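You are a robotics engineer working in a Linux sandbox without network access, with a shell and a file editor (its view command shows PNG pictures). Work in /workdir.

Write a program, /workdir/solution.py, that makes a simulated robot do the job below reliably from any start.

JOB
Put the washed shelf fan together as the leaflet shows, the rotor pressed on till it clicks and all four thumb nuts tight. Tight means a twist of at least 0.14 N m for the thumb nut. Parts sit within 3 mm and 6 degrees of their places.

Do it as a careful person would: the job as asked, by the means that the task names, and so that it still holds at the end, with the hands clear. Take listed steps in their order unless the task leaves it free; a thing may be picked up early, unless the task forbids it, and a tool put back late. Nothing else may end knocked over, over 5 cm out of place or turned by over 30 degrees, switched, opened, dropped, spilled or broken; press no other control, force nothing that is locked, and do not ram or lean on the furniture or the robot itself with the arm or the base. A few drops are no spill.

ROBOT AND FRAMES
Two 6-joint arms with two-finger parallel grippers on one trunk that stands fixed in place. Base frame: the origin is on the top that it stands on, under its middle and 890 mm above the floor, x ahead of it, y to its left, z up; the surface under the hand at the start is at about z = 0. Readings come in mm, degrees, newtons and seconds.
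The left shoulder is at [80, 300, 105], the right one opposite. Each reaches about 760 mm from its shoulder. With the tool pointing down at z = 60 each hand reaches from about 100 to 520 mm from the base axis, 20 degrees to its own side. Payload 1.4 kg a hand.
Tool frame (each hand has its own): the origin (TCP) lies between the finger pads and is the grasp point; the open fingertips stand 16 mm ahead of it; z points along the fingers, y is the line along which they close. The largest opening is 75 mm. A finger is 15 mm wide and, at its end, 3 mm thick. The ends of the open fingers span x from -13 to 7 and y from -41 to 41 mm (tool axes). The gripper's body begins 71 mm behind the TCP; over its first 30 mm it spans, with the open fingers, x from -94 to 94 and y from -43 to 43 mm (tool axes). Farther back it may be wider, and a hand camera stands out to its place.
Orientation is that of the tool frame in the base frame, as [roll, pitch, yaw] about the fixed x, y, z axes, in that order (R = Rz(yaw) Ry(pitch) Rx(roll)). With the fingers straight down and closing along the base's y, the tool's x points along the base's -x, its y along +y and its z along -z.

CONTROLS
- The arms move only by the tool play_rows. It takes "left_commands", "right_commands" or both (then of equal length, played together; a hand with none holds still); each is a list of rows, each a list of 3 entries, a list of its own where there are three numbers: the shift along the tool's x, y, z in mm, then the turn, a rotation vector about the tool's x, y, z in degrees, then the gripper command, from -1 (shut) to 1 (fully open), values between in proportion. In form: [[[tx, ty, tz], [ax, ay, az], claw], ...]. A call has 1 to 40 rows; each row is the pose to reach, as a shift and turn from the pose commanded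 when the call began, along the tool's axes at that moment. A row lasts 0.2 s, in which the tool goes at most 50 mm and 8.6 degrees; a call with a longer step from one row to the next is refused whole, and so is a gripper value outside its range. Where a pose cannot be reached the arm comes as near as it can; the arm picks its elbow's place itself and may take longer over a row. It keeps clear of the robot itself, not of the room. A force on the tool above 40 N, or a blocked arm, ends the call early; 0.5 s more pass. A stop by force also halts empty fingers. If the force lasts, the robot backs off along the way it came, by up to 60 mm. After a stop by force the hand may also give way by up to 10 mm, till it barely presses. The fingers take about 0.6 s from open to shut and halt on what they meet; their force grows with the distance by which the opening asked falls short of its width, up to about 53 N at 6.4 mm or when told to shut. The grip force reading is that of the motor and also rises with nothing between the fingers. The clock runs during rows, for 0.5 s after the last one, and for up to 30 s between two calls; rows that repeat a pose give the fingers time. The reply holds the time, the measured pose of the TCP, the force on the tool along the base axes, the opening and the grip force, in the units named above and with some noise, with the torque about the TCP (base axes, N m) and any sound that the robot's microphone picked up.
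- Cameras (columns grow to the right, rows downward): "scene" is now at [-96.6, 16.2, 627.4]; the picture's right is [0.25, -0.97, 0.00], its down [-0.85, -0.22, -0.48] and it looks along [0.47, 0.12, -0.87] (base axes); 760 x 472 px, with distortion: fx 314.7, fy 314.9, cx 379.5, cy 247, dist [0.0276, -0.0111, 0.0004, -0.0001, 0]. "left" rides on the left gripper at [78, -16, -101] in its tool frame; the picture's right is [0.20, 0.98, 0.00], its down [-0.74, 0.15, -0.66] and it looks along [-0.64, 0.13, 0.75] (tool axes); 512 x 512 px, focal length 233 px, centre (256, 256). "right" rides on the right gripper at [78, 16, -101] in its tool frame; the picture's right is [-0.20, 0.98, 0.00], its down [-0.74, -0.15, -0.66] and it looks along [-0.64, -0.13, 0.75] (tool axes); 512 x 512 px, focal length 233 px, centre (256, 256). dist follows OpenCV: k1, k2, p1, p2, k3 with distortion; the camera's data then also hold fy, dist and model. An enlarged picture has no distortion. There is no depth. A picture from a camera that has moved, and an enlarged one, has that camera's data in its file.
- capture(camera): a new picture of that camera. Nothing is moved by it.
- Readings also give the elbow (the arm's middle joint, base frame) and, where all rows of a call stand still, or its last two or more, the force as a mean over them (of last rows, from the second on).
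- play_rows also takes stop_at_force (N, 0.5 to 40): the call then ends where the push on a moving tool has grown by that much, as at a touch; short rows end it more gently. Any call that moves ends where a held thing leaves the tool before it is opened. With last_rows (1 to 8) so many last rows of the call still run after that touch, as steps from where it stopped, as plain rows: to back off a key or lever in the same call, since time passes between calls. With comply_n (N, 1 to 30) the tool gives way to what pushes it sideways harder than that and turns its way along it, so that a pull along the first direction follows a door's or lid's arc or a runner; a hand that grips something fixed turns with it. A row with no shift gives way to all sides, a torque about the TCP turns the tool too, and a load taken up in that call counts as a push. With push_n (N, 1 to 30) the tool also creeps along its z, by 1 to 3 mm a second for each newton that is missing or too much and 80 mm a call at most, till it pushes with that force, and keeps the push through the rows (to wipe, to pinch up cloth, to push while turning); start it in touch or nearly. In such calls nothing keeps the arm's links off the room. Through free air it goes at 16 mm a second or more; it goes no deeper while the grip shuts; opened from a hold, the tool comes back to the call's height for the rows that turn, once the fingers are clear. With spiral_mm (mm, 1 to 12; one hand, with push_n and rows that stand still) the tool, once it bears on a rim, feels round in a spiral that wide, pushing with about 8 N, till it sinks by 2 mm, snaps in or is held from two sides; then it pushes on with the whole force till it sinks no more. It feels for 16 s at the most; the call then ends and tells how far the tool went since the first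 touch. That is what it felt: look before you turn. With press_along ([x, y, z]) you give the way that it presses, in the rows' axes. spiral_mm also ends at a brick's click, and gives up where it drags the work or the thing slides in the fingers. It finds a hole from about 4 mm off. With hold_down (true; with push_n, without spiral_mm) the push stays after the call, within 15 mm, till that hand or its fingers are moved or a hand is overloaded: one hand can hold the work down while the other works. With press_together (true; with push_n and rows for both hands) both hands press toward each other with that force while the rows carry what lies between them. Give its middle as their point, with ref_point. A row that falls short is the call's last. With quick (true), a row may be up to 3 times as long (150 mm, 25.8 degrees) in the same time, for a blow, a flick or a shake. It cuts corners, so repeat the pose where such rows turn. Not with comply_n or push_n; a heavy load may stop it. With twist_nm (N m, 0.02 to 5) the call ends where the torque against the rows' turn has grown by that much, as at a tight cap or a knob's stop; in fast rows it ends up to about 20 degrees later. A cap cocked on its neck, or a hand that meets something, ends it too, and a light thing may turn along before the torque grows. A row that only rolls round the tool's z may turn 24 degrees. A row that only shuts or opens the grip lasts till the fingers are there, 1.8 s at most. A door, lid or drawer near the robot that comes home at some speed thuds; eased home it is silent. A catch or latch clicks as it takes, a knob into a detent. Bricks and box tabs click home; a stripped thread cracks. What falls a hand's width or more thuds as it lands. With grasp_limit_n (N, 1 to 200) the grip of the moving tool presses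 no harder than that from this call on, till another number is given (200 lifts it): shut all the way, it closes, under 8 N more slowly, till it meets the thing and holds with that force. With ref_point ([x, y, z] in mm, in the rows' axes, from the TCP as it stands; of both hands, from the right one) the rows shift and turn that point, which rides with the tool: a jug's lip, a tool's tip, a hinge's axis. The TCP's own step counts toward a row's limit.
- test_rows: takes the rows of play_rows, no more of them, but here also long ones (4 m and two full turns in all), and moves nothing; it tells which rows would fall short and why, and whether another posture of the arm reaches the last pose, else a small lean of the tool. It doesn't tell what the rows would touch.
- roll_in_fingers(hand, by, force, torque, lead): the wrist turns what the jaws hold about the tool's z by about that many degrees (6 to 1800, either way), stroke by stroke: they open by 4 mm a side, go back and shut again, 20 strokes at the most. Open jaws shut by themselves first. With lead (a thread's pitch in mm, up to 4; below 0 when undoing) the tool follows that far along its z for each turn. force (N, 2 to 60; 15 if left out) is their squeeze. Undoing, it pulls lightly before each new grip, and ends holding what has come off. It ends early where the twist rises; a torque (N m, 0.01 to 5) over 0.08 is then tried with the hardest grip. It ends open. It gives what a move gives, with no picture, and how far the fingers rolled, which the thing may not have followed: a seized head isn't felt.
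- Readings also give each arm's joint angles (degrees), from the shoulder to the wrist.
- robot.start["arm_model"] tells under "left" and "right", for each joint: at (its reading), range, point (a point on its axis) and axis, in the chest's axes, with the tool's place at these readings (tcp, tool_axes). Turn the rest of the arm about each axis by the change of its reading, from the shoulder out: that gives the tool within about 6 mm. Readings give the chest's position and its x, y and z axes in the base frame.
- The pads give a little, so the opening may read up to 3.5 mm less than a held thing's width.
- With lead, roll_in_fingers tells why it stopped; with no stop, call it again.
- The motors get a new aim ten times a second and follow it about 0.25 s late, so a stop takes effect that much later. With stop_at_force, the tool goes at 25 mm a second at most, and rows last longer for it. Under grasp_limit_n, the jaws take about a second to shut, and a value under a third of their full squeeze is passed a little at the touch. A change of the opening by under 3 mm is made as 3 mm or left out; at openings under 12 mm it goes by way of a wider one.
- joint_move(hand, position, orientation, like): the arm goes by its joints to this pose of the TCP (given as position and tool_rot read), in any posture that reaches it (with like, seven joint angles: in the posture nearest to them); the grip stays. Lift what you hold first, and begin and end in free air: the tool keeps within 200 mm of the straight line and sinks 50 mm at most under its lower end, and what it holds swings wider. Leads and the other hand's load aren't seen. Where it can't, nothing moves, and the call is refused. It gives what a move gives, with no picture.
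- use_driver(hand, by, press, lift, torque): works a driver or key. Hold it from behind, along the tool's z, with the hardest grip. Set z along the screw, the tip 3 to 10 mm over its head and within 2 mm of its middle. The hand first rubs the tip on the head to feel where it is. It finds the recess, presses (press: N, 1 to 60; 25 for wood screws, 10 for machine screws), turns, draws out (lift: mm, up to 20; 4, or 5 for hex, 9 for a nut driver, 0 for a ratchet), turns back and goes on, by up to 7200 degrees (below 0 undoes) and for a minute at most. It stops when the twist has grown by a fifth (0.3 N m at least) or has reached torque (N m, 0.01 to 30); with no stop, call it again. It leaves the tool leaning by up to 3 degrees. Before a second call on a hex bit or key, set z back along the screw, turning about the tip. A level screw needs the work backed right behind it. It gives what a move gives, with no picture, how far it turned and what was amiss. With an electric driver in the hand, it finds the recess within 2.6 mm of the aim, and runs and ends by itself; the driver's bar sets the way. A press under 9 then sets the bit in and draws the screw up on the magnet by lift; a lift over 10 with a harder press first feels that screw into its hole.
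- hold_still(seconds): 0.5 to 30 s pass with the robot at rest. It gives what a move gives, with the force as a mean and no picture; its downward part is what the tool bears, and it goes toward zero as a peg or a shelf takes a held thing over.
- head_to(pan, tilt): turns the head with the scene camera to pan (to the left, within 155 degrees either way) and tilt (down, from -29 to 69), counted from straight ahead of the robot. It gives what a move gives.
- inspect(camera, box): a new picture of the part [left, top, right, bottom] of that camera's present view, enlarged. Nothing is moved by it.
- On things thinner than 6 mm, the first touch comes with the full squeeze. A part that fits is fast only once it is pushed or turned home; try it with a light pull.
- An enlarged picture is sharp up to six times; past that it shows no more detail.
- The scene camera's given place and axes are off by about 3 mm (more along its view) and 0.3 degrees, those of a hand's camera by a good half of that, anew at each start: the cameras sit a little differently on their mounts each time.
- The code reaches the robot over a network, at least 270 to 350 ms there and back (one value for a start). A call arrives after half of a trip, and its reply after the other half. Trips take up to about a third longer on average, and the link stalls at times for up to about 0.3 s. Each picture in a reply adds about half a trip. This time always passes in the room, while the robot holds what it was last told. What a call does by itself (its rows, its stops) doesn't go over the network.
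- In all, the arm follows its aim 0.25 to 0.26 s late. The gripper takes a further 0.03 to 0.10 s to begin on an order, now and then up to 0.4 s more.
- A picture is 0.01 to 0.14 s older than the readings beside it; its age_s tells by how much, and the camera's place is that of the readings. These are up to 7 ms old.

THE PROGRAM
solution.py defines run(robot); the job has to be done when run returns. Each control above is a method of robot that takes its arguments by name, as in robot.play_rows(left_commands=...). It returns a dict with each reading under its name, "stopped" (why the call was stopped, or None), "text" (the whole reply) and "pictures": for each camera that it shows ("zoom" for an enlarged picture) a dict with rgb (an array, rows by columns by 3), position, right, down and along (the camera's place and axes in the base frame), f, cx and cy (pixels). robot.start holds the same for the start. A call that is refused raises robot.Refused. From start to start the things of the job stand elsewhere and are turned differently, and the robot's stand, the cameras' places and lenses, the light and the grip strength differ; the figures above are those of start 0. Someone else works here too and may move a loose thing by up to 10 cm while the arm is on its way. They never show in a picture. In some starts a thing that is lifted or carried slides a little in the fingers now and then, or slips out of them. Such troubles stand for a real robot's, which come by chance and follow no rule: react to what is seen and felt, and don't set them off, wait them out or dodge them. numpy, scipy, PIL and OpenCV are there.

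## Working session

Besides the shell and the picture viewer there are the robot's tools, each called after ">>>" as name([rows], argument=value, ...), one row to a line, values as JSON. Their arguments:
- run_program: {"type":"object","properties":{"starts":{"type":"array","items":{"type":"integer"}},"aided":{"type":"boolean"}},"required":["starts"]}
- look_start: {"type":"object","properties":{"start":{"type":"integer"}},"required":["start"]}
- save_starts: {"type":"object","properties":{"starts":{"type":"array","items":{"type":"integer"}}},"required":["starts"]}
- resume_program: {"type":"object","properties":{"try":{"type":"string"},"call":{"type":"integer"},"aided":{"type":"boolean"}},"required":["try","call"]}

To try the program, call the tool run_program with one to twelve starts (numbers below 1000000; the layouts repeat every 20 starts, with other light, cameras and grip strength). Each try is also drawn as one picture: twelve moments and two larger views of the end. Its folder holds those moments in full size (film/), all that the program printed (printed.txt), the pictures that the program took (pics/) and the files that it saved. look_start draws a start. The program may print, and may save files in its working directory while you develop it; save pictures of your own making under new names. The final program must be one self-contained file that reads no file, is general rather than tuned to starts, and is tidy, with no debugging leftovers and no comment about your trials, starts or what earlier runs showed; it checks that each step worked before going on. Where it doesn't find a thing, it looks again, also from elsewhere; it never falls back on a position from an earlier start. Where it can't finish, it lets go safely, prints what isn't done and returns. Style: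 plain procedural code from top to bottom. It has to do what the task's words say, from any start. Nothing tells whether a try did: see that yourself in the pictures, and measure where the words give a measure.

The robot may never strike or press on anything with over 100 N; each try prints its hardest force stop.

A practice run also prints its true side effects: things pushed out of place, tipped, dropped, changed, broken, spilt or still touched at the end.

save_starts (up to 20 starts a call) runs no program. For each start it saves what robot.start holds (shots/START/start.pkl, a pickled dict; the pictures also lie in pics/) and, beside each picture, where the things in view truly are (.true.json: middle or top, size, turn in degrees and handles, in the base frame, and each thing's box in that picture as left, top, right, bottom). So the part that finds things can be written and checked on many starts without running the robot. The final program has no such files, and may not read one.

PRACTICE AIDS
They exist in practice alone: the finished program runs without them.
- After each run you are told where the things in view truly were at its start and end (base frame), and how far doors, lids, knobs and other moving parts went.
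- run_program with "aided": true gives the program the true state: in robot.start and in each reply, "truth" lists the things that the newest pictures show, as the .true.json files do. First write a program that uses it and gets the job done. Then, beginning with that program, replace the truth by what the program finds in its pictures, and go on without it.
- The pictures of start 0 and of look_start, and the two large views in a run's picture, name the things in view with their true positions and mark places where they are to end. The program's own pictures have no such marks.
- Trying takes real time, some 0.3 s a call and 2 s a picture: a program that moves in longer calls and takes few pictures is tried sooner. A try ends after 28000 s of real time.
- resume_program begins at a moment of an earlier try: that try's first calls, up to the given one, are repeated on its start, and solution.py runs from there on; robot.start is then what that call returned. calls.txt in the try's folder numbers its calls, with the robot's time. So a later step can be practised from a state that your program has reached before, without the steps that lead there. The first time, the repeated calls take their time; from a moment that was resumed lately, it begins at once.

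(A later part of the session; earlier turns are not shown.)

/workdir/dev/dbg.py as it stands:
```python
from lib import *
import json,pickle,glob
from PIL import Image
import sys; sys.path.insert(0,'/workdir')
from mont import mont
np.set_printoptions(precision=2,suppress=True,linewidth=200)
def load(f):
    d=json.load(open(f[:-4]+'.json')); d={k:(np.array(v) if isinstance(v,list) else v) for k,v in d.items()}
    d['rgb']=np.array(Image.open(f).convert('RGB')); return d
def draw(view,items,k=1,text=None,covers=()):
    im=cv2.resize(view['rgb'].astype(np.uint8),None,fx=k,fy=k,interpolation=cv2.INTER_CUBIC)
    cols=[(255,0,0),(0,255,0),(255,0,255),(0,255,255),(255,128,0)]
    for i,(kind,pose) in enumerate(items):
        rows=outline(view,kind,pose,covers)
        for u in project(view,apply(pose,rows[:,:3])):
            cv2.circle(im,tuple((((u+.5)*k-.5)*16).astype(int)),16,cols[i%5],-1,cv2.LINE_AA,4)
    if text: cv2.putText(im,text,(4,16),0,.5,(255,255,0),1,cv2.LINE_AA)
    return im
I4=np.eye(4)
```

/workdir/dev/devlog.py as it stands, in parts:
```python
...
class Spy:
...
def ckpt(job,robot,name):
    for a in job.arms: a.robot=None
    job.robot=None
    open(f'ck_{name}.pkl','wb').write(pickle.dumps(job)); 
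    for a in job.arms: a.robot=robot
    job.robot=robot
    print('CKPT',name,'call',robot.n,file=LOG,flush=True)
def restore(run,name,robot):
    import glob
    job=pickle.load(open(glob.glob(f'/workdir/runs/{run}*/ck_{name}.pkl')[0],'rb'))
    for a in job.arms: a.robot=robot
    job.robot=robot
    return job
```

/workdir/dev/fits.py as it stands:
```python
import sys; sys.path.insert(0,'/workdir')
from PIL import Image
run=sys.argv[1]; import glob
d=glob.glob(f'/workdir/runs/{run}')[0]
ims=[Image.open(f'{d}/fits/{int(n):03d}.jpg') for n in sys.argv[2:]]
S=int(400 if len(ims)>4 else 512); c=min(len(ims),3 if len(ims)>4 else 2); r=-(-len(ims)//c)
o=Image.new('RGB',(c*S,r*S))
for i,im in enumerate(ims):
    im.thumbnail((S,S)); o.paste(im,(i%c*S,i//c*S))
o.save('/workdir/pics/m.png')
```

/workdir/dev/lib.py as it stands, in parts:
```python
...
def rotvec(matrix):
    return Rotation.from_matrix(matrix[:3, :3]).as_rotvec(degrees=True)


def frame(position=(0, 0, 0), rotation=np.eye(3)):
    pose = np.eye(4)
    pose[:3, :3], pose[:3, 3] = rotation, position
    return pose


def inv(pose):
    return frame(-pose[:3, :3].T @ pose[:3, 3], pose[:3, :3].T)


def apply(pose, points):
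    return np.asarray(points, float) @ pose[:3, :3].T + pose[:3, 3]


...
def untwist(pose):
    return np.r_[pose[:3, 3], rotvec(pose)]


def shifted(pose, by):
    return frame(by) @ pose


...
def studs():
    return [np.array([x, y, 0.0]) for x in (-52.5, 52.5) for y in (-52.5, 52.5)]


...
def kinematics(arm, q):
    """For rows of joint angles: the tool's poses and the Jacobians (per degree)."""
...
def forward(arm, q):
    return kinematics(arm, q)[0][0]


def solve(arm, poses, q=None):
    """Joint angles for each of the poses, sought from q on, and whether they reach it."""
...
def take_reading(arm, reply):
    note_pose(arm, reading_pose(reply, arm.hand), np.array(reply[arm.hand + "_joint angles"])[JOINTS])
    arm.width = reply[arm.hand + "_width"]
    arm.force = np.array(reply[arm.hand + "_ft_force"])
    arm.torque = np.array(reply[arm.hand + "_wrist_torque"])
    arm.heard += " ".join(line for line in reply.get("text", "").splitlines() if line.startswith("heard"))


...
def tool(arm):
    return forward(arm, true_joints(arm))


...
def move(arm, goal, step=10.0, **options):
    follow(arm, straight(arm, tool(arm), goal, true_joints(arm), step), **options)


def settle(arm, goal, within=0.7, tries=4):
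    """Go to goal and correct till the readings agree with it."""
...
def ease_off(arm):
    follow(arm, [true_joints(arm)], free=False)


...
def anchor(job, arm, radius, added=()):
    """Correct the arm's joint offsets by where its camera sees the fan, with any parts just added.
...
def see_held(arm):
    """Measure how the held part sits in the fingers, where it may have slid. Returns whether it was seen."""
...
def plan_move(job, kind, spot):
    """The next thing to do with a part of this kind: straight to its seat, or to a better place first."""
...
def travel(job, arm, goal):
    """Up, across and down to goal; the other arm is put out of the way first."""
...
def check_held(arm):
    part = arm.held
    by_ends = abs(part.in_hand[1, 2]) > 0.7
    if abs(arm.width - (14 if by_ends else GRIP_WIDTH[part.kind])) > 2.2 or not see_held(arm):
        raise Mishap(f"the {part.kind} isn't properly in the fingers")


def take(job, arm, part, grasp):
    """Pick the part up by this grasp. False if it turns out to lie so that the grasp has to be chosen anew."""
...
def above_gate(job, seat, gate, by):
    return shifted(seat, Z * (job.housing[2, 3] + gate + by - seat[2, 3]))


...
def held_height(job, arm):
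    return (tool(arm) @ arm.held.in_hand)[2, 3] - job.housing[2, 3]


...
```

View /workdir/pics/m.png

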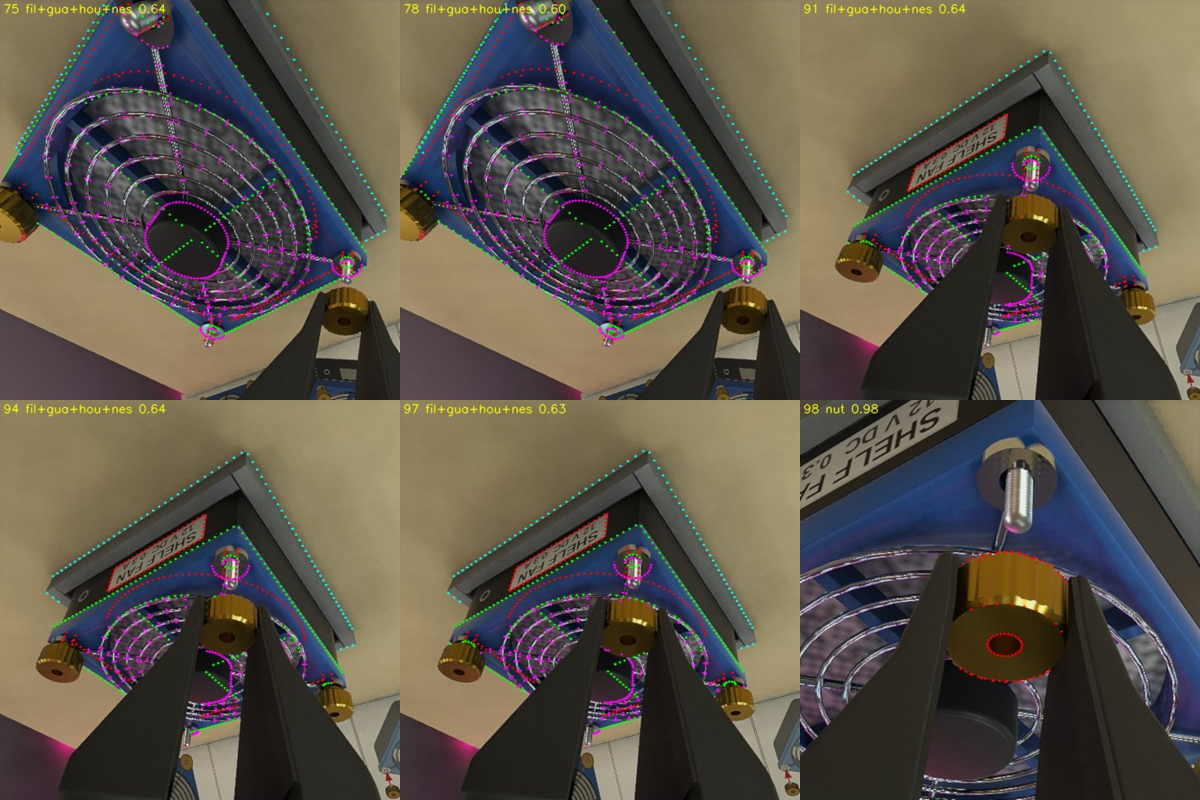

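```bash
cd /workdir; grep -h -E "gate 64|PLAN nut|PLAN gua|PLAN fil" runs/019_start*/log.txt | cut -c1-110 | awk '/PLAN/{k=$4" "$5} /gate/{print k, $0}' | cut -c1-120 | grep nut | head -40
cat > solution.py <<'EOF'
import os, sys
os.environ['OMP_NUM_THREADS']=os.environ['OPENBLAS_NUM_THREADS']='1'
sys.path.insert(0,'/workdir/dev')
import devlog, lib, cv2, numpy as np
from lib import *
cv2.setNumThreads(1)
dbg=devlog.dbg
def truth(robot,job,arm,spot):
    r=robot.inspect(camera=arm.hand,box=[100,100,400,400])
    t=r['truth']
    return t
def run(robot):
    spy=devlog.Spy(robot); job=devlog.restore('019_start42','5',spy)
    spot=studs()[1]
    plan=plan_move(job,'nut',spot); arm=plan.arm; seat=plan.seat
    take(job,arm,plan.part,plan.grasp)
    part=arm.held
    travel(job, arm, above_gate(job, seat, 64, 18) @ inv(part.in_hand))
    anchor(job, arm, 12)
    move(arm, above_gate(job, seat, 64, 12) @ inv(part.in_hand))
    anchor(job, arm, 4)
    check_held(arm)
    devlog.ckpt(job,spy,'gate')
    import pickle; pickle.dump(seat,open('seat.pkl','wb'))
    print(truth(spy,job,arm,spot))
    print('est', apply(tool(arm)@part.in_hand,Z*7.5), job.housing[:3,3])
EOF
```

```text
nut left  136  219.0    gate 64 [ 0.1  0.3  7.6  0.2 -0.1 -0. ] 58.6 [-0.6 -1.1  1.3]
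nut left  235  477.9    gate 64 [ 0.9 -0.1  7.5  0.1 -0.2 -0. ] 58.5 [ 2.7 -2.1  0.9]
nut left  301  658.6    gate 64 [ 1.3 -0.2  6.   0.  -0.3  0.2] 57.0 [0.1 0.1 1.5]
nut right  133  213.0    gate 64 [ 0.6  1.   4.1 -0.1  0.1  0.1] 55.1 [-0.8  0.  -1.7]
nut right  191  364.1    gate 64 [ 0.8  0.   7.6 -0.  -0.  -0.1] 58.6 [0.3 0.5 0.9]
nut left  269  579.3    gate 64 [ 0.9  0.2  6.6  0.1 -0.   0.1] 57.6 [ 3.3 -4.   0.2]
nut right  362  820.0    gate 64 [-0.1  0.2  9.2  0.1 -0.   0. ] 60.2 [1.3 0.6 0.8]
nut right  146  232.1    gate 64 [ 0.1 -0.4  5.6 -0.4  0.1 -0.1] 56.6 [-0.6 -0.1  1.3]
nut left  209  414.4    gate 64 [ 2.  -0.2 12.7 -0.2 -1.1  0.1] 63.7 [ 2.4 -1.5  3.4]
nut left  220  434.5    gate 64 [ 0.1  0.4  6.9 -0.  -0.1  0.2] 57.9 [ 2.8 -1.4  1.1]
nut left  281  600.2    gate 64 [ 1.6 -0.2 13.2  0.  -0.5 -0.1] 64.2 [ 2.1 -2.4  5.6]
nut left  293  621.6    gate 64 [ 1.4 -0.6 12.6 -0.1 -0.6  0.1] 63.6 [ 1.2 -3.   6.7]
nut left  304  641.8    gate 64 [ 1.1 -0.6 13.  -0.  -0.5 -0.1] 64.0 [ 1.4 -1.6  8.3]
nut left  373  774.3    gate 64 [-0.1 -0.   5.3  0.1  0.  -0.1] 56.3 [-0.7  0.7  1.2]
nut left  139  231.9    gate 64 [ 0.4 -0.   7.5  0.1 -0.  -0. ] 58.5 [ 0.3 -1.6  0.4]
nut left  209  419.1    gate 64 [ 0.6 -0.4  7.5 -0.2 -0.1  0.1] 58.5 [ 1.4 -1.   1.8]
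nut left  271  593.0    gate 64 [ 0.1  0.1  5.7  0.3 -0.   0. ] 56.7 [ 1.6 -1.1  3.7]
```

>>> resume_program(try="019_start42", call=261, aided=true)

```text
start 42: the program ran to its end; ended at 596 s after 17 calls; force stops 0; side effects: fan nut is still touched; picture: runs/020_start42/film.png
truly, at the start (base frame, mm): dust filter middle [224.0, -198.0, 18.0], turned 145.0 degrees; wire guard middle [422.0, -210.0, 20.0], turned -95.0 degrees; seven-vane rotor middle [294.0, 224.0, 27.0], turned 148.0 degrees; thumb nut middle [533.0, 180.0, 8.0], turned 46.0 degrees; thumb nut middle [206.0, 69.0, 20.0], turned 142.0 degrees; thumb nut middle [420.0, 260.0, 8.0], turned -15.0 degrees; thumb nut middle [397.0, 160.0, 20.0], turned -45.0 degrees; misting bottle middle [239.0, 463.0, 114.0], turned 170.0 degrees; fan leaflet middle [597.0, -100.0, 133.0], turned -90.0 degrees; fan housing middle [340.0, -30.0, 44.0], turned -90.0 degrees; fan work board middle [340.0, -30.0, 12.0], turned -90.0 degrees
truly, at the end (base frame, mm): dust filter middle [339.0, -29.0, 56.0], turned 180.0 degrees; wire guard middle [339.0, -29.0, 69.0], turned -90.0 degrees; seven-vane rotor middle [339.0, -29.0, 32.0], turned 118.0 degrees; thumb nut middle [287.0, 20.0, 94.0], turned 1.0 degrees; thumb nut middle [287.0, -82.0, 71.0], turned 83.0 degrees; thumb nut middle [420.0, 260.0, 8.0], turned -15.0 degrees; thumb nut middle [392.0, 23.0, 73.0], turned 169.0 degrees; fan housing middle [339.0, -29.0, 44.0], turned -90.0 degrees; fan work board middle [340.0, -30.0, 12.0], turned -90.0 degrees; fan leaflet middle [597.0, -100.0, 133.0], turned -90.0 degrees; misting bottle trigger middle [269.0, 458.0, 184.0], turned to -0.0 degrees (shut 0.0, open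 20.0); misting bottle middle [239.0, 463.0, 114.0], turned 170.0 degrees
truly, parts that move: misting bottle trigger turns from 0 (shut) to 20 (open) degrees: -0 at the start, -0 to -0 on the way, -0 at the end
[{'name': 'dust filter', 'centre': [339.0, -29.0, 56.0], 'size': [121.0, 121.0, 11.0], 'yaw': 180.0, 'tilt': 0, 'foot_top_z': [50.0, 61.0]}, {'name': 'wire guard', 'centre': [339.0, -29.0, 69.0], 'size': [120.0, 120.0, 17.0], 'yaw': -90.0, 'tilt': 0, 'foot_top_z': [60.0, 77.0]}, {'name': 'seven-vane rotor', 'centre': [339.0, -29.0, 32.0], 'size': [108.0, 107.0, 30.0], 'yaw': 118.0, 'tilt': 0, 'foot_top_z': [17.0, 47.0]}, {'name': 'thumb nut', 'centre': [287.0, 20.0, 94.0], 'size': [20.0, 20.0, 15.0], 'yaw': 1.0, 'tilt': 1, 'foot_top_z': [87.0, 102.0]}, {'name': 'thumb nut', 'centre': [287.0, -82.0, 71.0], 'size': [20.0, 20.0, 15.0], 'yaw': 83.0, 'tilt': 0, 'foot_top_z': [64.0, 79.0]}, {'name': 'thumb nut', 'centre': [420.0, 260.0, 8.0], 'size': [20.0, 20.0, 15.0], 'yaw': -15.0, 'tilt': 180, 'foot_top_z': [0.0, 15.0]}, {'name': 'thumb nut', 'centre': [392.0, 23.0, 73.0], 'size': [20.0, 20.0, 15.0], 'yaw': 169.0, 'tilt': 0, 'foot_top_z': [65.0, 80.0]}, {'name': 'fan housing', 'centre': [339.0, -29.0, 44.0], 'size': [120.0, 120.0, 64.0], 'yaw': -90.0, 'tilt': 0, 'foot_top_z': [12.0, 76.0]}, {'name': 'fan work board', 'centre': [340.0, -30.0, 12.0], 'size': [520.0, 320.0, 24.0], 'yaw': -90.0, 'tilt': 0, 'foot_top_z': [0.0, 24.0]}, {'name': 'fan leaflet', 'centre': [597.0, -100.0, 133.0], 'size': [420.0, 193.0, 265.0], 'yaw': -90.0, 'tilt': 0, 'foot_top_z': [0.0, 265.0]}, {'name': 'misting bottle', 'centre': [239.0, 463.0, 114.0], 'size': [98.0, 72.0, 229.0], 'yaw': 170.0, 'tilt': 0, 'foot_top_z': [0.0, 229.0]}]
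est [291.6  16.3  94.8] [344.6 -34.   12. ]
```

```bash
cd /workdir; grep CKPT runs/020_start42/log.txt; tail -3 runs/020_start42/calls.txt | cut -c1-200
cat > solution.py <<'EOF'
import os, sys
os.environ['OMP_NUM_THREADS']=os.environ['OPENBLAS_NUM_THREADS']='1'
sys.path.insert(0,'/workdir/dev')
import devlog, lib, cv2, numpy as np, pickle
from lib import *
cv2.setNumThreads(1)
dbg=devlog.dbg
def run(robot):
    spy=devlog.Spy(robot); job=devlog.restore('020_start42','gate',spy)
    seat=pickle.load(open('/workdir/runs/020_start42/seat.pkl','rb'))
    arm=job.arms[0]
    def over(by,off): return shifted(above_gate(job, seat, 64, by),np.r_[off,0]) @ inv(arm.held.in_hand)
    def where(): return untwist(inv(seat) @ tool(arm) @ arm.held.in_hand)[:2], round(held_height(job,arm),1), arm.force
    for off in [(0,0),(2.5,0),(-2.5,0),(0,2.5),(0,-2.5),(-1.2,0),(3,3),(-3,-3)]:
        settle(arm, over(2.5,off),0.8,5)
        move(arm, over(-7,off),3,free=False)
        print('OFF',off,*where())
        if held_height(job,arm)>60.8:
            ease_off(arm)
            r=spy.play_rows(left_commands=[[[0,0,0],[0,0,0],arm.claw]]*3,push_n=8,spiral_mm=5,press_along=(tool(arm)[:3,:3].T@-Z).tolist())
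            take_reading(arm,r); arm.lag=np.zeros(6)
            print('   spiral',r['clock'],r['stopped'],[l for l in r['text'].split('\n') if not l.startswith(('left_','right_','chest','head','clock'))],*where())
        ease_off(arm)
        move(arm,shifted(tool(arm),Z*12),4)
        old=arm.held.in_hand; see_held(arm); print('   slid',untwist(inv(old)@arm.held.in_hand))
EOF
```

```text
CKPT gate call 16
276 593.6 s inspect
277 594.8 s inspect
278 595.4 s inspect
```

>>> resume_program(try="020_start42", call=277)

```text
start 42: the program ran to its end; ended at 790 s after 80 calls; force stops 0; side effects: fan nut is still touched; picture: runs/021_start42/film.png
truly, at the start (base frame, mm): dust filter middle [224.0, -198.0, 18.0], turned 145.0 degrees; wire guard middle [422.0, -210.0, 20.0], turned -95.0 degrees; seven-vane rotor middle [294.0, 224.0, 27.0], turned 148.0 degrees; thumb nut middle [533.0, 180.0, 8.0], turned 46.0 degrees; thumb nut middle [206.0, 69.0, 20.0], turned 142.0 degrees; thumb nut middle [420.0, 260.0, 8.0], turned -15.0 degrees; thumb nut middle [397.0, 160.0, 20.0], turned -45.0 degrees; misting bottle middle [239.0, 463.0, 114.0], turned 170.0 degrees; fan leaflet middle [597.0, -100.0, 133.0], turned -90.0 degrees; fan housing middle [340.0, -30.0, 44.0], turned -90.0 degrees; fan work board middle [340.0, -30.0, 12.0], turned -90.0 degrees
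truly, at the end (base frame, mm): dust filter middle [339.0, -30.0, 56.0], turned -180.0 degrees; wire guard middle [339.0, -30.0, 69.0], turned -90.0 degrees; thumb nut middle [286.0, 18.0, 84.0], turned 1.0 degrees; thumb nut middle [287.0, -83.0, 71.0], turned 83.0 degrees; thumb nut middle [420.0, 260.0, 8.0], turned -15.0 degrees; thumb nut middle [392.0, 23.0, 73.0], turned 169.0 degrees; fan housing middle [339.0, -30.0, 44.0], turned -90.0 degrees; fan work board middle [340.0, -30.0, 12.0], turned -90.0 degrees; fan leaflet middle [597.0, -100.0, 133.0], turned -90.0 degrees; misting bottle trigger middle [269.0, 458.0, 184.0], turned to -0.0 degrees (shut 0.0, open 20.0); misting bottle middle [239.0, 463.0, 114.0], turned 170.0 degrees
truly, parts that move: misting bottle trigger turns from 0 (shut) to 20 (open) degrees: -0 at the start, -0 to -0 on the way, -0 at the end
OFF (0, 0) [ 0.9 -0.5] 64.6 [ 1.  -1.4  5.2]
   spiral 618.1 None ["left joints allow a turn about the tool's z of: [130.0, -110.0]", 'the left tool went since the first touch: [0.6, 0.2, 0.1]'] [2.8 0.4] 64.1 [-4.6  2.4  8.7]
   slid [-0.1 -0.  -0.  -0.2  0.2 -0.1]
OFF (2.5, 0) [-0.1  4.8] 64.0 [ 0.8 -0.3  9.7]
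   spiral 648.4 None ["left joints allow a turn about the tool's z of: [130.0, -110.0]", 'the left tool went since the first touch: [0.5, 0.2, -0.1]'] [1.2 5.9] 63.9 [-3.7  2.8  8.8]
   slid [ 0.1  0.1 -0.2  0.   0.4 -0.1]
OFF (-2.5, 0) [-1.3 -1.6] 57.1 [ 2.  -1.9  5.5]
   slid [ 0.1  0.  -0.2 -0.2  0.5 -0.1]
OFF (0, 2.5) [-5.5  0.7] 64.1 [ 1.7 -2.4  8.7]
   spiral 690.6 None ["left joints allow a turn about the tool's z of: [130.0, -110.0]", 'the left tool went since the first touch: [0.6, 0.2, -0.4]'] [-4.2  1.4] 63.8 [-3.7  1.7  8.4]
   slid [-0.  -0.  -0.  -0.  -0.1 -0.1]
OFF (0, -2.5) [-0.2  0.2] 56.9 [-0.8  4.   4.9]
   slid [-0.1 -0.1  0.1 -0.5 -0.1 -0.1]
OFF (-1.2, 0) [ 5. -1.] 64.5 [ 0.9 -2.5  4.7]
   spiral 725.5 stopped in row 3 (left hand): it sank and bears again, or is held from two sides; the commanded pose is now the measured one ["left joints allow a turn about the tool's z of: [130.0, -110.0]", 'the left tool went since the first touch: [-0.2, -3.1, -7.5]', 'stopped in row 3 (left hand): it sank and bears again, or is held from two sides; the commanded pose is now the measured one'] [12.2 -2.9] 53.7 [0.1 0.1 0. ]
   slid [-0.1 -0.1  0.1 -0.2 -0.5  0. ]
OFF (3, 3) [0.9 4.8] 64.4 [ 0.8 -0.4  7.4]
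   spiral 755.4 None ["left joints allow a turn about the tool's z of: [130.0, -110.0]", 'the left tool went since the first touch: [0.6, 0.2, -0.1]'] [2.9 5.6] 63.9 [-5.2  2.2  9.2]
   slid [-0.2 -0.   0.2 -0.   0.  -0. ]
OFF (-3, -3) [ 0.8 -4.5] 64.1 [ 1.4 -1.4 10.1]
   spiral 785.9 None ["left joints allow a turn about the tool's z of: [130.0, -110.0]", 'the left tool went since the first touch: [0.8, -0.6, 0.0]'] [ 1.3 -5.7] 63.1 [-1.5  3.2  9.8]
   slid [ 0.   0.1 -0.1  0.3  0.3 -0.1]
```

```bash
cd /workdir/runs/019_start42; ls pics | head -30; ls pics | wc -l; cat pics/$(ls pics | grep json | sed -n 20p); head -30 calls.txt; ls /workdir/shots | head -50; python -c "
import pickle;d=pickle.load(open('/workdir/shots/0/start.pkl','rb'));print(d['arm_model']['left'])"
```

```text
000_left.json
000_left.png
000_right.json
000_right.png
000_scene.json
000_scene.png
005_scene.json
005_scene.png
006_zoom.json
006_zoom.png
007_zoom.json
007_zoom.png
008_zoom.json
008_zoom.png
009_zoom.json
009_zoom.png
010_zoom.json
010_zoom.png
012_zoom.json
012_zoom.png
013_zoom.json
013_zoom.png
014_zoom.json
014_zoom.png
015_zoom.json
015_zoom.png
019_zoom.json
019_zoom.png
021_zoom.json
021_zoom.png
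238
{"position": [190.4, 228.4, 153.5], "right": [0.0313, 0.9975, -0.0636], "down": [0.5768, 0.034, 0.8161], "along": [0.8163, -0.0622, -0.5743], "f": 515.0, "cx": 249.4, "cy": 395.0, "age_s": 0.109}1 4.0 s play_rows
2 7.3 s play_rows
3 8.8 s head_to
4 9.1 s capture
5 9.6 s inspect
6 11.0 s inspect
7 12.5 s inspect
8 13.8 s inspect
9 15.6 s inspect
10 16.5 s inspect
11 18.1 s inspect
12 19.5 s inspect
13 21.3 s inspect
14 27.3 s play_rows
15 27.6 s inspect
16 30.0 s play_rows
17 30.3 s inspect
18 31.9 s play_rows
19 32.3 s inspect
20 36.3 s play_rows
21 36.7 s inspect
22 38.4 s play_rows
23 39.7 s play_rows
24 40.0 s inspect
25 41.6 s play_rows
26 42.0 s inspect
27 44.2 s play_rows
28 46.2 s play_rows
29 46.5 s inspect
30 51.0 s play_rows
0
1
10
11
12
13
14
15
16
17
18
19
2
3
4
5
6
7
8
9
{'at': [0.49, 25.29, 0.0, 76.11, 79.19, 89.71, 0.54], 'range': [[-148.0, 173.0], [-88.0, 118.0], [0.0, 0.0], [2.0, 175.0], [-88.0, 88.0], [2.0, 178.0], [-118.0, 118.0]], 'point': [[60.0, 300.0, -40.9], [80.0, 299.8, 0.0], [80.0, 299.8, 0.0], [192.8, 298.8, 238.7], [444.8, 296.7, 249.1], [483.5, 296.4, 174.7], [443.6, 296.5, 139.9]], 'axis': [[0.0, 0.0, -1.0], [0.0086, 1.0, 0.0], [0.0, 0.0, 0.0], [0.0086, 1.0, 0.0], [0.0086, 1.0, 0.0], [0.9999, -0.0086, -0.0103], [0.0104, 0.005, 0.9999]], 'slides': [False, False, False, False, False, False, False], 'tcp': [398.3, 295.8, 9.3], 'tool_axes': [[-0.9999, -0.0009, 0.0104], [-0.0009, 1.0, -0.005], [-0.0104, -0.005, -0.9999]]}
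```

```bash
cd /workdir/dev; cat > t23.py <<'EOF'
import lib, glob, json, re, pickle, numpy as np
from lib import *
np.set_printoptions(precision=1,suppress=True,linewidth=200)
seqs=[]
for d in sorted(glob.glob('/workdir/runs/019_start*')):
    job=pickle.load(open(sorted(glob.glob(d+'/ck_*.pkl'))[0],'rb')) if glob.glob(d+'/ck_*.pkl') else None
    if job is None: continue
    calls=[int(l.split()[0]) for l in open(d+'/calls.txt') if 'inspect' in l]
    files=dict(zip(calls,sorted(glob.glob(d+'/pics/*zoom.json'))))
    for arm in job.arms:
        seq=[]
        for l in open(d+'/log.txt'):
            m=re.match(r'\s*(\d+)\s+\S+\s+anchor '+arm.hand+r'.*bias \[(.*)\]',l)
            if m:
                c=json.load(open(files[int(m[1])])); b=np.array(m[2].split(),float)
                cam=frame(c['position'],Rotation.from_matrix(np.column_stack([c['right'],c['down'],c['along']])).as_matrix())
                q=solve(arm,cam@inv(arm.given_mount))[0][0]
                seq.append((q,forward(arm,q+b),b))
        if seq: seqs.append((d[-2:],arm,seq))
def err(a,b): return np.r_[a[:3,3]-b[:3,3],rotvec(a@inv(b))]
def evaluate(p0,p1,tilt,yaw,keep=None):
    out=[];til=[]
    for name,arm,seq in seqs:
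        b=np.zeros(6); P=np.eye(6)*p0**2; last=None
        for q,T,_ in seq:
            if last is not None and np.abs(q-last).max()>10: out.append(err(T,forward(arm,q+b)))
            b0=b.copy(); R=np.diag([.05,.05,.05,tilt,tilt,yaw])**2
            for _ in range(4):
                F,J=kinematics(arm,q+b); J=J[0]
                K=P@J.T@np.linalg.inv(J@P@J.T+R)
                b=b0+K@(err(T,F[0])+J@(b-b0))
            til.append(np.linalg.norm(err(T,forward(arm,q+b))[3:5]))
            P=np.eye(6)*p1**2+((np.eye(6)-K@J)@P if keep else 0); last=q
    e=np.array(out); n=np.linalg.norm(e[:,:3],axis=1)
    print(p0,p1,tilt,yaw,keep,'n',len(n),'pos rms %.2f max %.1f'%(np.sqrt((n**2).mean()),n.max()),'rot',np.sqrt((e[:,3:]**2).mean(0)).round(2),'tilt resid %.2f max %.2f'%(np.mean(til),max(til)))
evaluate(4,4,.001,.001)
for p1 in (.1,.3):
  for tilt in (.2,.5,1):
    for keep in (0,1): evaluate(3,p1,tilt,.15,keep)
for name,arm,seq in seqs: print(name,arm.hand,np.mean([s[2] for s in seq],0),np.std([s[2] for s in seq],0))
EOF
python t23.py
```

```text
4 4 0.001 0.001 None n 61 pos rms 3.11 max 13.1 rot [0.5 0.5 0.3] tilt resid 0.00 max 0.00
3 0.1 0.2 0.15 0 n 61 pos rms 2.98 max 12.0 rot [0.7 0.6 0.3] tilt resid 0.69 max 2.46
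3 0.1 0.2 0.15 1 n 61 pos rms 2.99 max 11.8 rot [0.5 0.4 0.3] tilt resid 0.36 max 1.21
3 0.1 0.5 0.15 0 n 61 pos rms 2.90 max 10.6 rot [0.8 0.6 0.3] tilt resid 0.81 max 2.91
3 0.1 0.5 0.15 1 n 61 pos rms 2.91 max 10.9 rot [0.6 0.4 0.3] tilt resid 0.51 max 2.22
3 0.1 1 0.15 0 n 61 pos rms 2.77 max 8.4 rot [0.7 0.6 0.3] tilt resid 0.82 max 2.53
3 0.1 1 0.15 1 n 61 pos rms 2.77 max 9.0 rot [0.8 0.5 0.3] tilt resid 0.83 max 3.40
3 0.3 0.2 0.15 0 n 61 pos rms 3.04 max 12.1 rot [0.5 0.4 0.3] tilt resid 0.30 max 1.23
3 0.3 0.2 0.15 1 n 61 pos rms 3.08 max 12.4 rot [0.5 0.4 0.3] tilt resid 0.19 max 0.80
3 0.3 0.5 0.15 0 n 61 pos rms 2.95 max 10.8 rot [0.6 0.5 0.3] tilt resid 0.61 max 1.97
3 0.3 0.5 0.15 1 n 61 pos rms 3.03 max 11.8 rot [0.5 0.4 0.3] tilt resid 0.35 max 1.21
3 0.3 1 0.15 0 n 61 pos rms 2.80 max 8.6 rot [0.7 0.5 0.3] tilt resid 0.75 max 2.23
3 0.3 1 0.15 1 n 61 pos rms 2.94 max 10.9 rot [0.6 0.3 0.3] tilt resid 0.50 max 1.79
40 left [-0.9  1.6 -1.4  2.9  1.8  0.7] [0.5 0.8 1.5 1.1 0.4 0.4]
40 right [0.5 0.5 0.  0.3 0.8 0.9] [0.3 0.4 0.3 0.2 0.3 0.5]
41 left [-0.2  2.6 -3.7  2.8  1.  -1.9] [0.1 0.6 1.2 0.8 0.3 0.1]
41 right [ 0.1  0.1 -0.5 -0.3  1.1 -1.2] [0.3 0.6 0.7 0.5 0.4 0.4]
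42 left [-0.7  3.5 -4.7  3.6  0.4 -2.6] [0.2 0.8 1.7 1.1 0.3 0.3]
42 right [-0.4 -0.2  0.5 -1.   0.6 -2.2] [0.1 0.2 0.3 0.2 0.2 0.3]
51 left [ 0.6 -0.8  1.1 -0.9 -1.   0.2] [0.8 0.3 0.6 0.5 0.8 1. ]
51 right [-1.1 -1.5  3.7  0.1 -1.7  4.2] [0.1 0.  0.1 0.1 0.3 0.2]
```

```bash
cd /workdir; python dev/fits.py 019_start42 109 110 111 60 118 102; grep -n -B3 -A3 "left the tool" runs/019_start51/log.txt | cut -c1-260 | head -30
```

```text
290- 304  706.8    stroke False False 200 [-4.8 -2.7 64.3] [ 1.  -0.9  3.2] [-0.1  0.   0.1] 19.0 -0.63
291- 306  715.9    stroke False False 200 [-4.4 -2.2 64.2] [ 1.1 -1.8  2.5] [-0.   0.1  0.1] 19.4 -0.96
292- 308  723.0    stroke False True 10 [ 0.7  0.8 63.4] [ 0.8 -0.8  0.8] [ 0.1  0.1 -0.1] 18.9 0.0
293: 310  731.8    [play_rows] stopped in row 18 (left hand): the held thing left the tool; the commanded pose is now the measured one []
294: 310  731.8 MISHAP nut stopped in row 18 (left hand): the held thing left the tool; the commanded pose is now the measured one
295- 314  738.9       fit 94 fil+gua+hou+nes 0.64 [-1.6 -0.1 -0.  -0.4  0.6  0.2]
296- 314  738.9    anchor left [-1.6 -0.1 -0.1 -0.4  0.6  0.2] bias [ 1.9 -0.9  0.5 -0.6  0.4  1.6]
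297- 315  738.9       fit 95 nut 0.93 [-0.5 -1.1 -1.8  0.9 -0.4  0. ]
298- 315  738.9    seen nut 0.93 [-0.2  0.1 49.6] [-0.6 -1.3 52.2] 1.0
299- 316  742.8       settle [ 0.2  0.9 -2.2] [0.6 0.1 0.1]
300- 317  744.1       settle [0.1 0.1 0.4] [-0.1 -0.  -0. ]
301: 318  748.1    [play_rows] stopped in row 8 (left hand): the held thing left the tool; the commanded pose is now the measured one []
302: 318  748.1 MISHAP nut stopped in row 8 (left hand): the held thing left the tool; the commanded pose is now the measured one
303- 322  756.3       fit 96 fil+gua+hou+nes 0.62 [-0.   1.  -0.5 -0.  -0.1 -0.2]
304- 322  756.3    anchor left [-0.   1.1 -0.5  0.  -0.1 -0.2] bias [ 2.  -0.8  0.3 -0.4  0.3  1.9]
305- 323  756.3       fit 97 nut 0.91 [-0.5 -1.1 -1.8  1.  -0.3  0. ]
306- 323  756.3    seen nut 0.91 [-0.2  0.  49.7] [-0.5 -1.2 52.2] 1.1
307- 324  760.3       settle [0.2 0.7 0.6] [ 0.2 -0.1 -0.3]
308: 325  763.7    [play_rows] stopped in row 7 (left hand): the held thing left the tool; the commanded pose is now the measured one []
309: 325  763.7 MISHAP nut stopped in row 7 (left hand): the held thing left the tool; the commanded pose is now the measured one
310- 329  770.9       fit 98 fil+gua+hou+nes 0.62 [-0.2 -0.4  0.2 -0.   0.1  0.1]
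311- 329  770.9    anchor left [-0.2 -0.3  0.2 -0.   0.1  0.1] bias [ 2.  -0.8  0.3 -0.5  0.3  1.7]
312- 330  770.9       fit 99 nut 0.90 [-0.5 -0.9 -2.   1.1 -0.1  0. ]
313- 330  770.9    seen nut 0.9 [-0.2  0.1 49.7] [-0.5 -1.1 52. ] 1.1
314- 331  774.8       settle [-0.7  0.4 -1. ] [ 0.1  0.3 -0.1]
315: 332  778.0    [play_rows] stopped in row 6 (left hand): the held thing left the tool; the commanded pose is now the measured one []
316: 332  778.0 MISHAP nut stopped in row 6 (left hand): the held thing left the tool; the commanded pose is now the measured one
317- 336  785.0       fit 100 fil+gua+hou+nes 0.65 [-0.4 -0.3  0.2  0.   0.   0. ]
318- 336  785.0    anchor left [-0.4 -0.4  0.2 -0.   0.1 -0. ] bias [ 1.9 -0.8  0.4 -0.5  0.4  1.7]
319- 337  785.0       fit 101 nut 0.94 [-0.5 -1.  -1.9  1.2 -0.   0. ]
```

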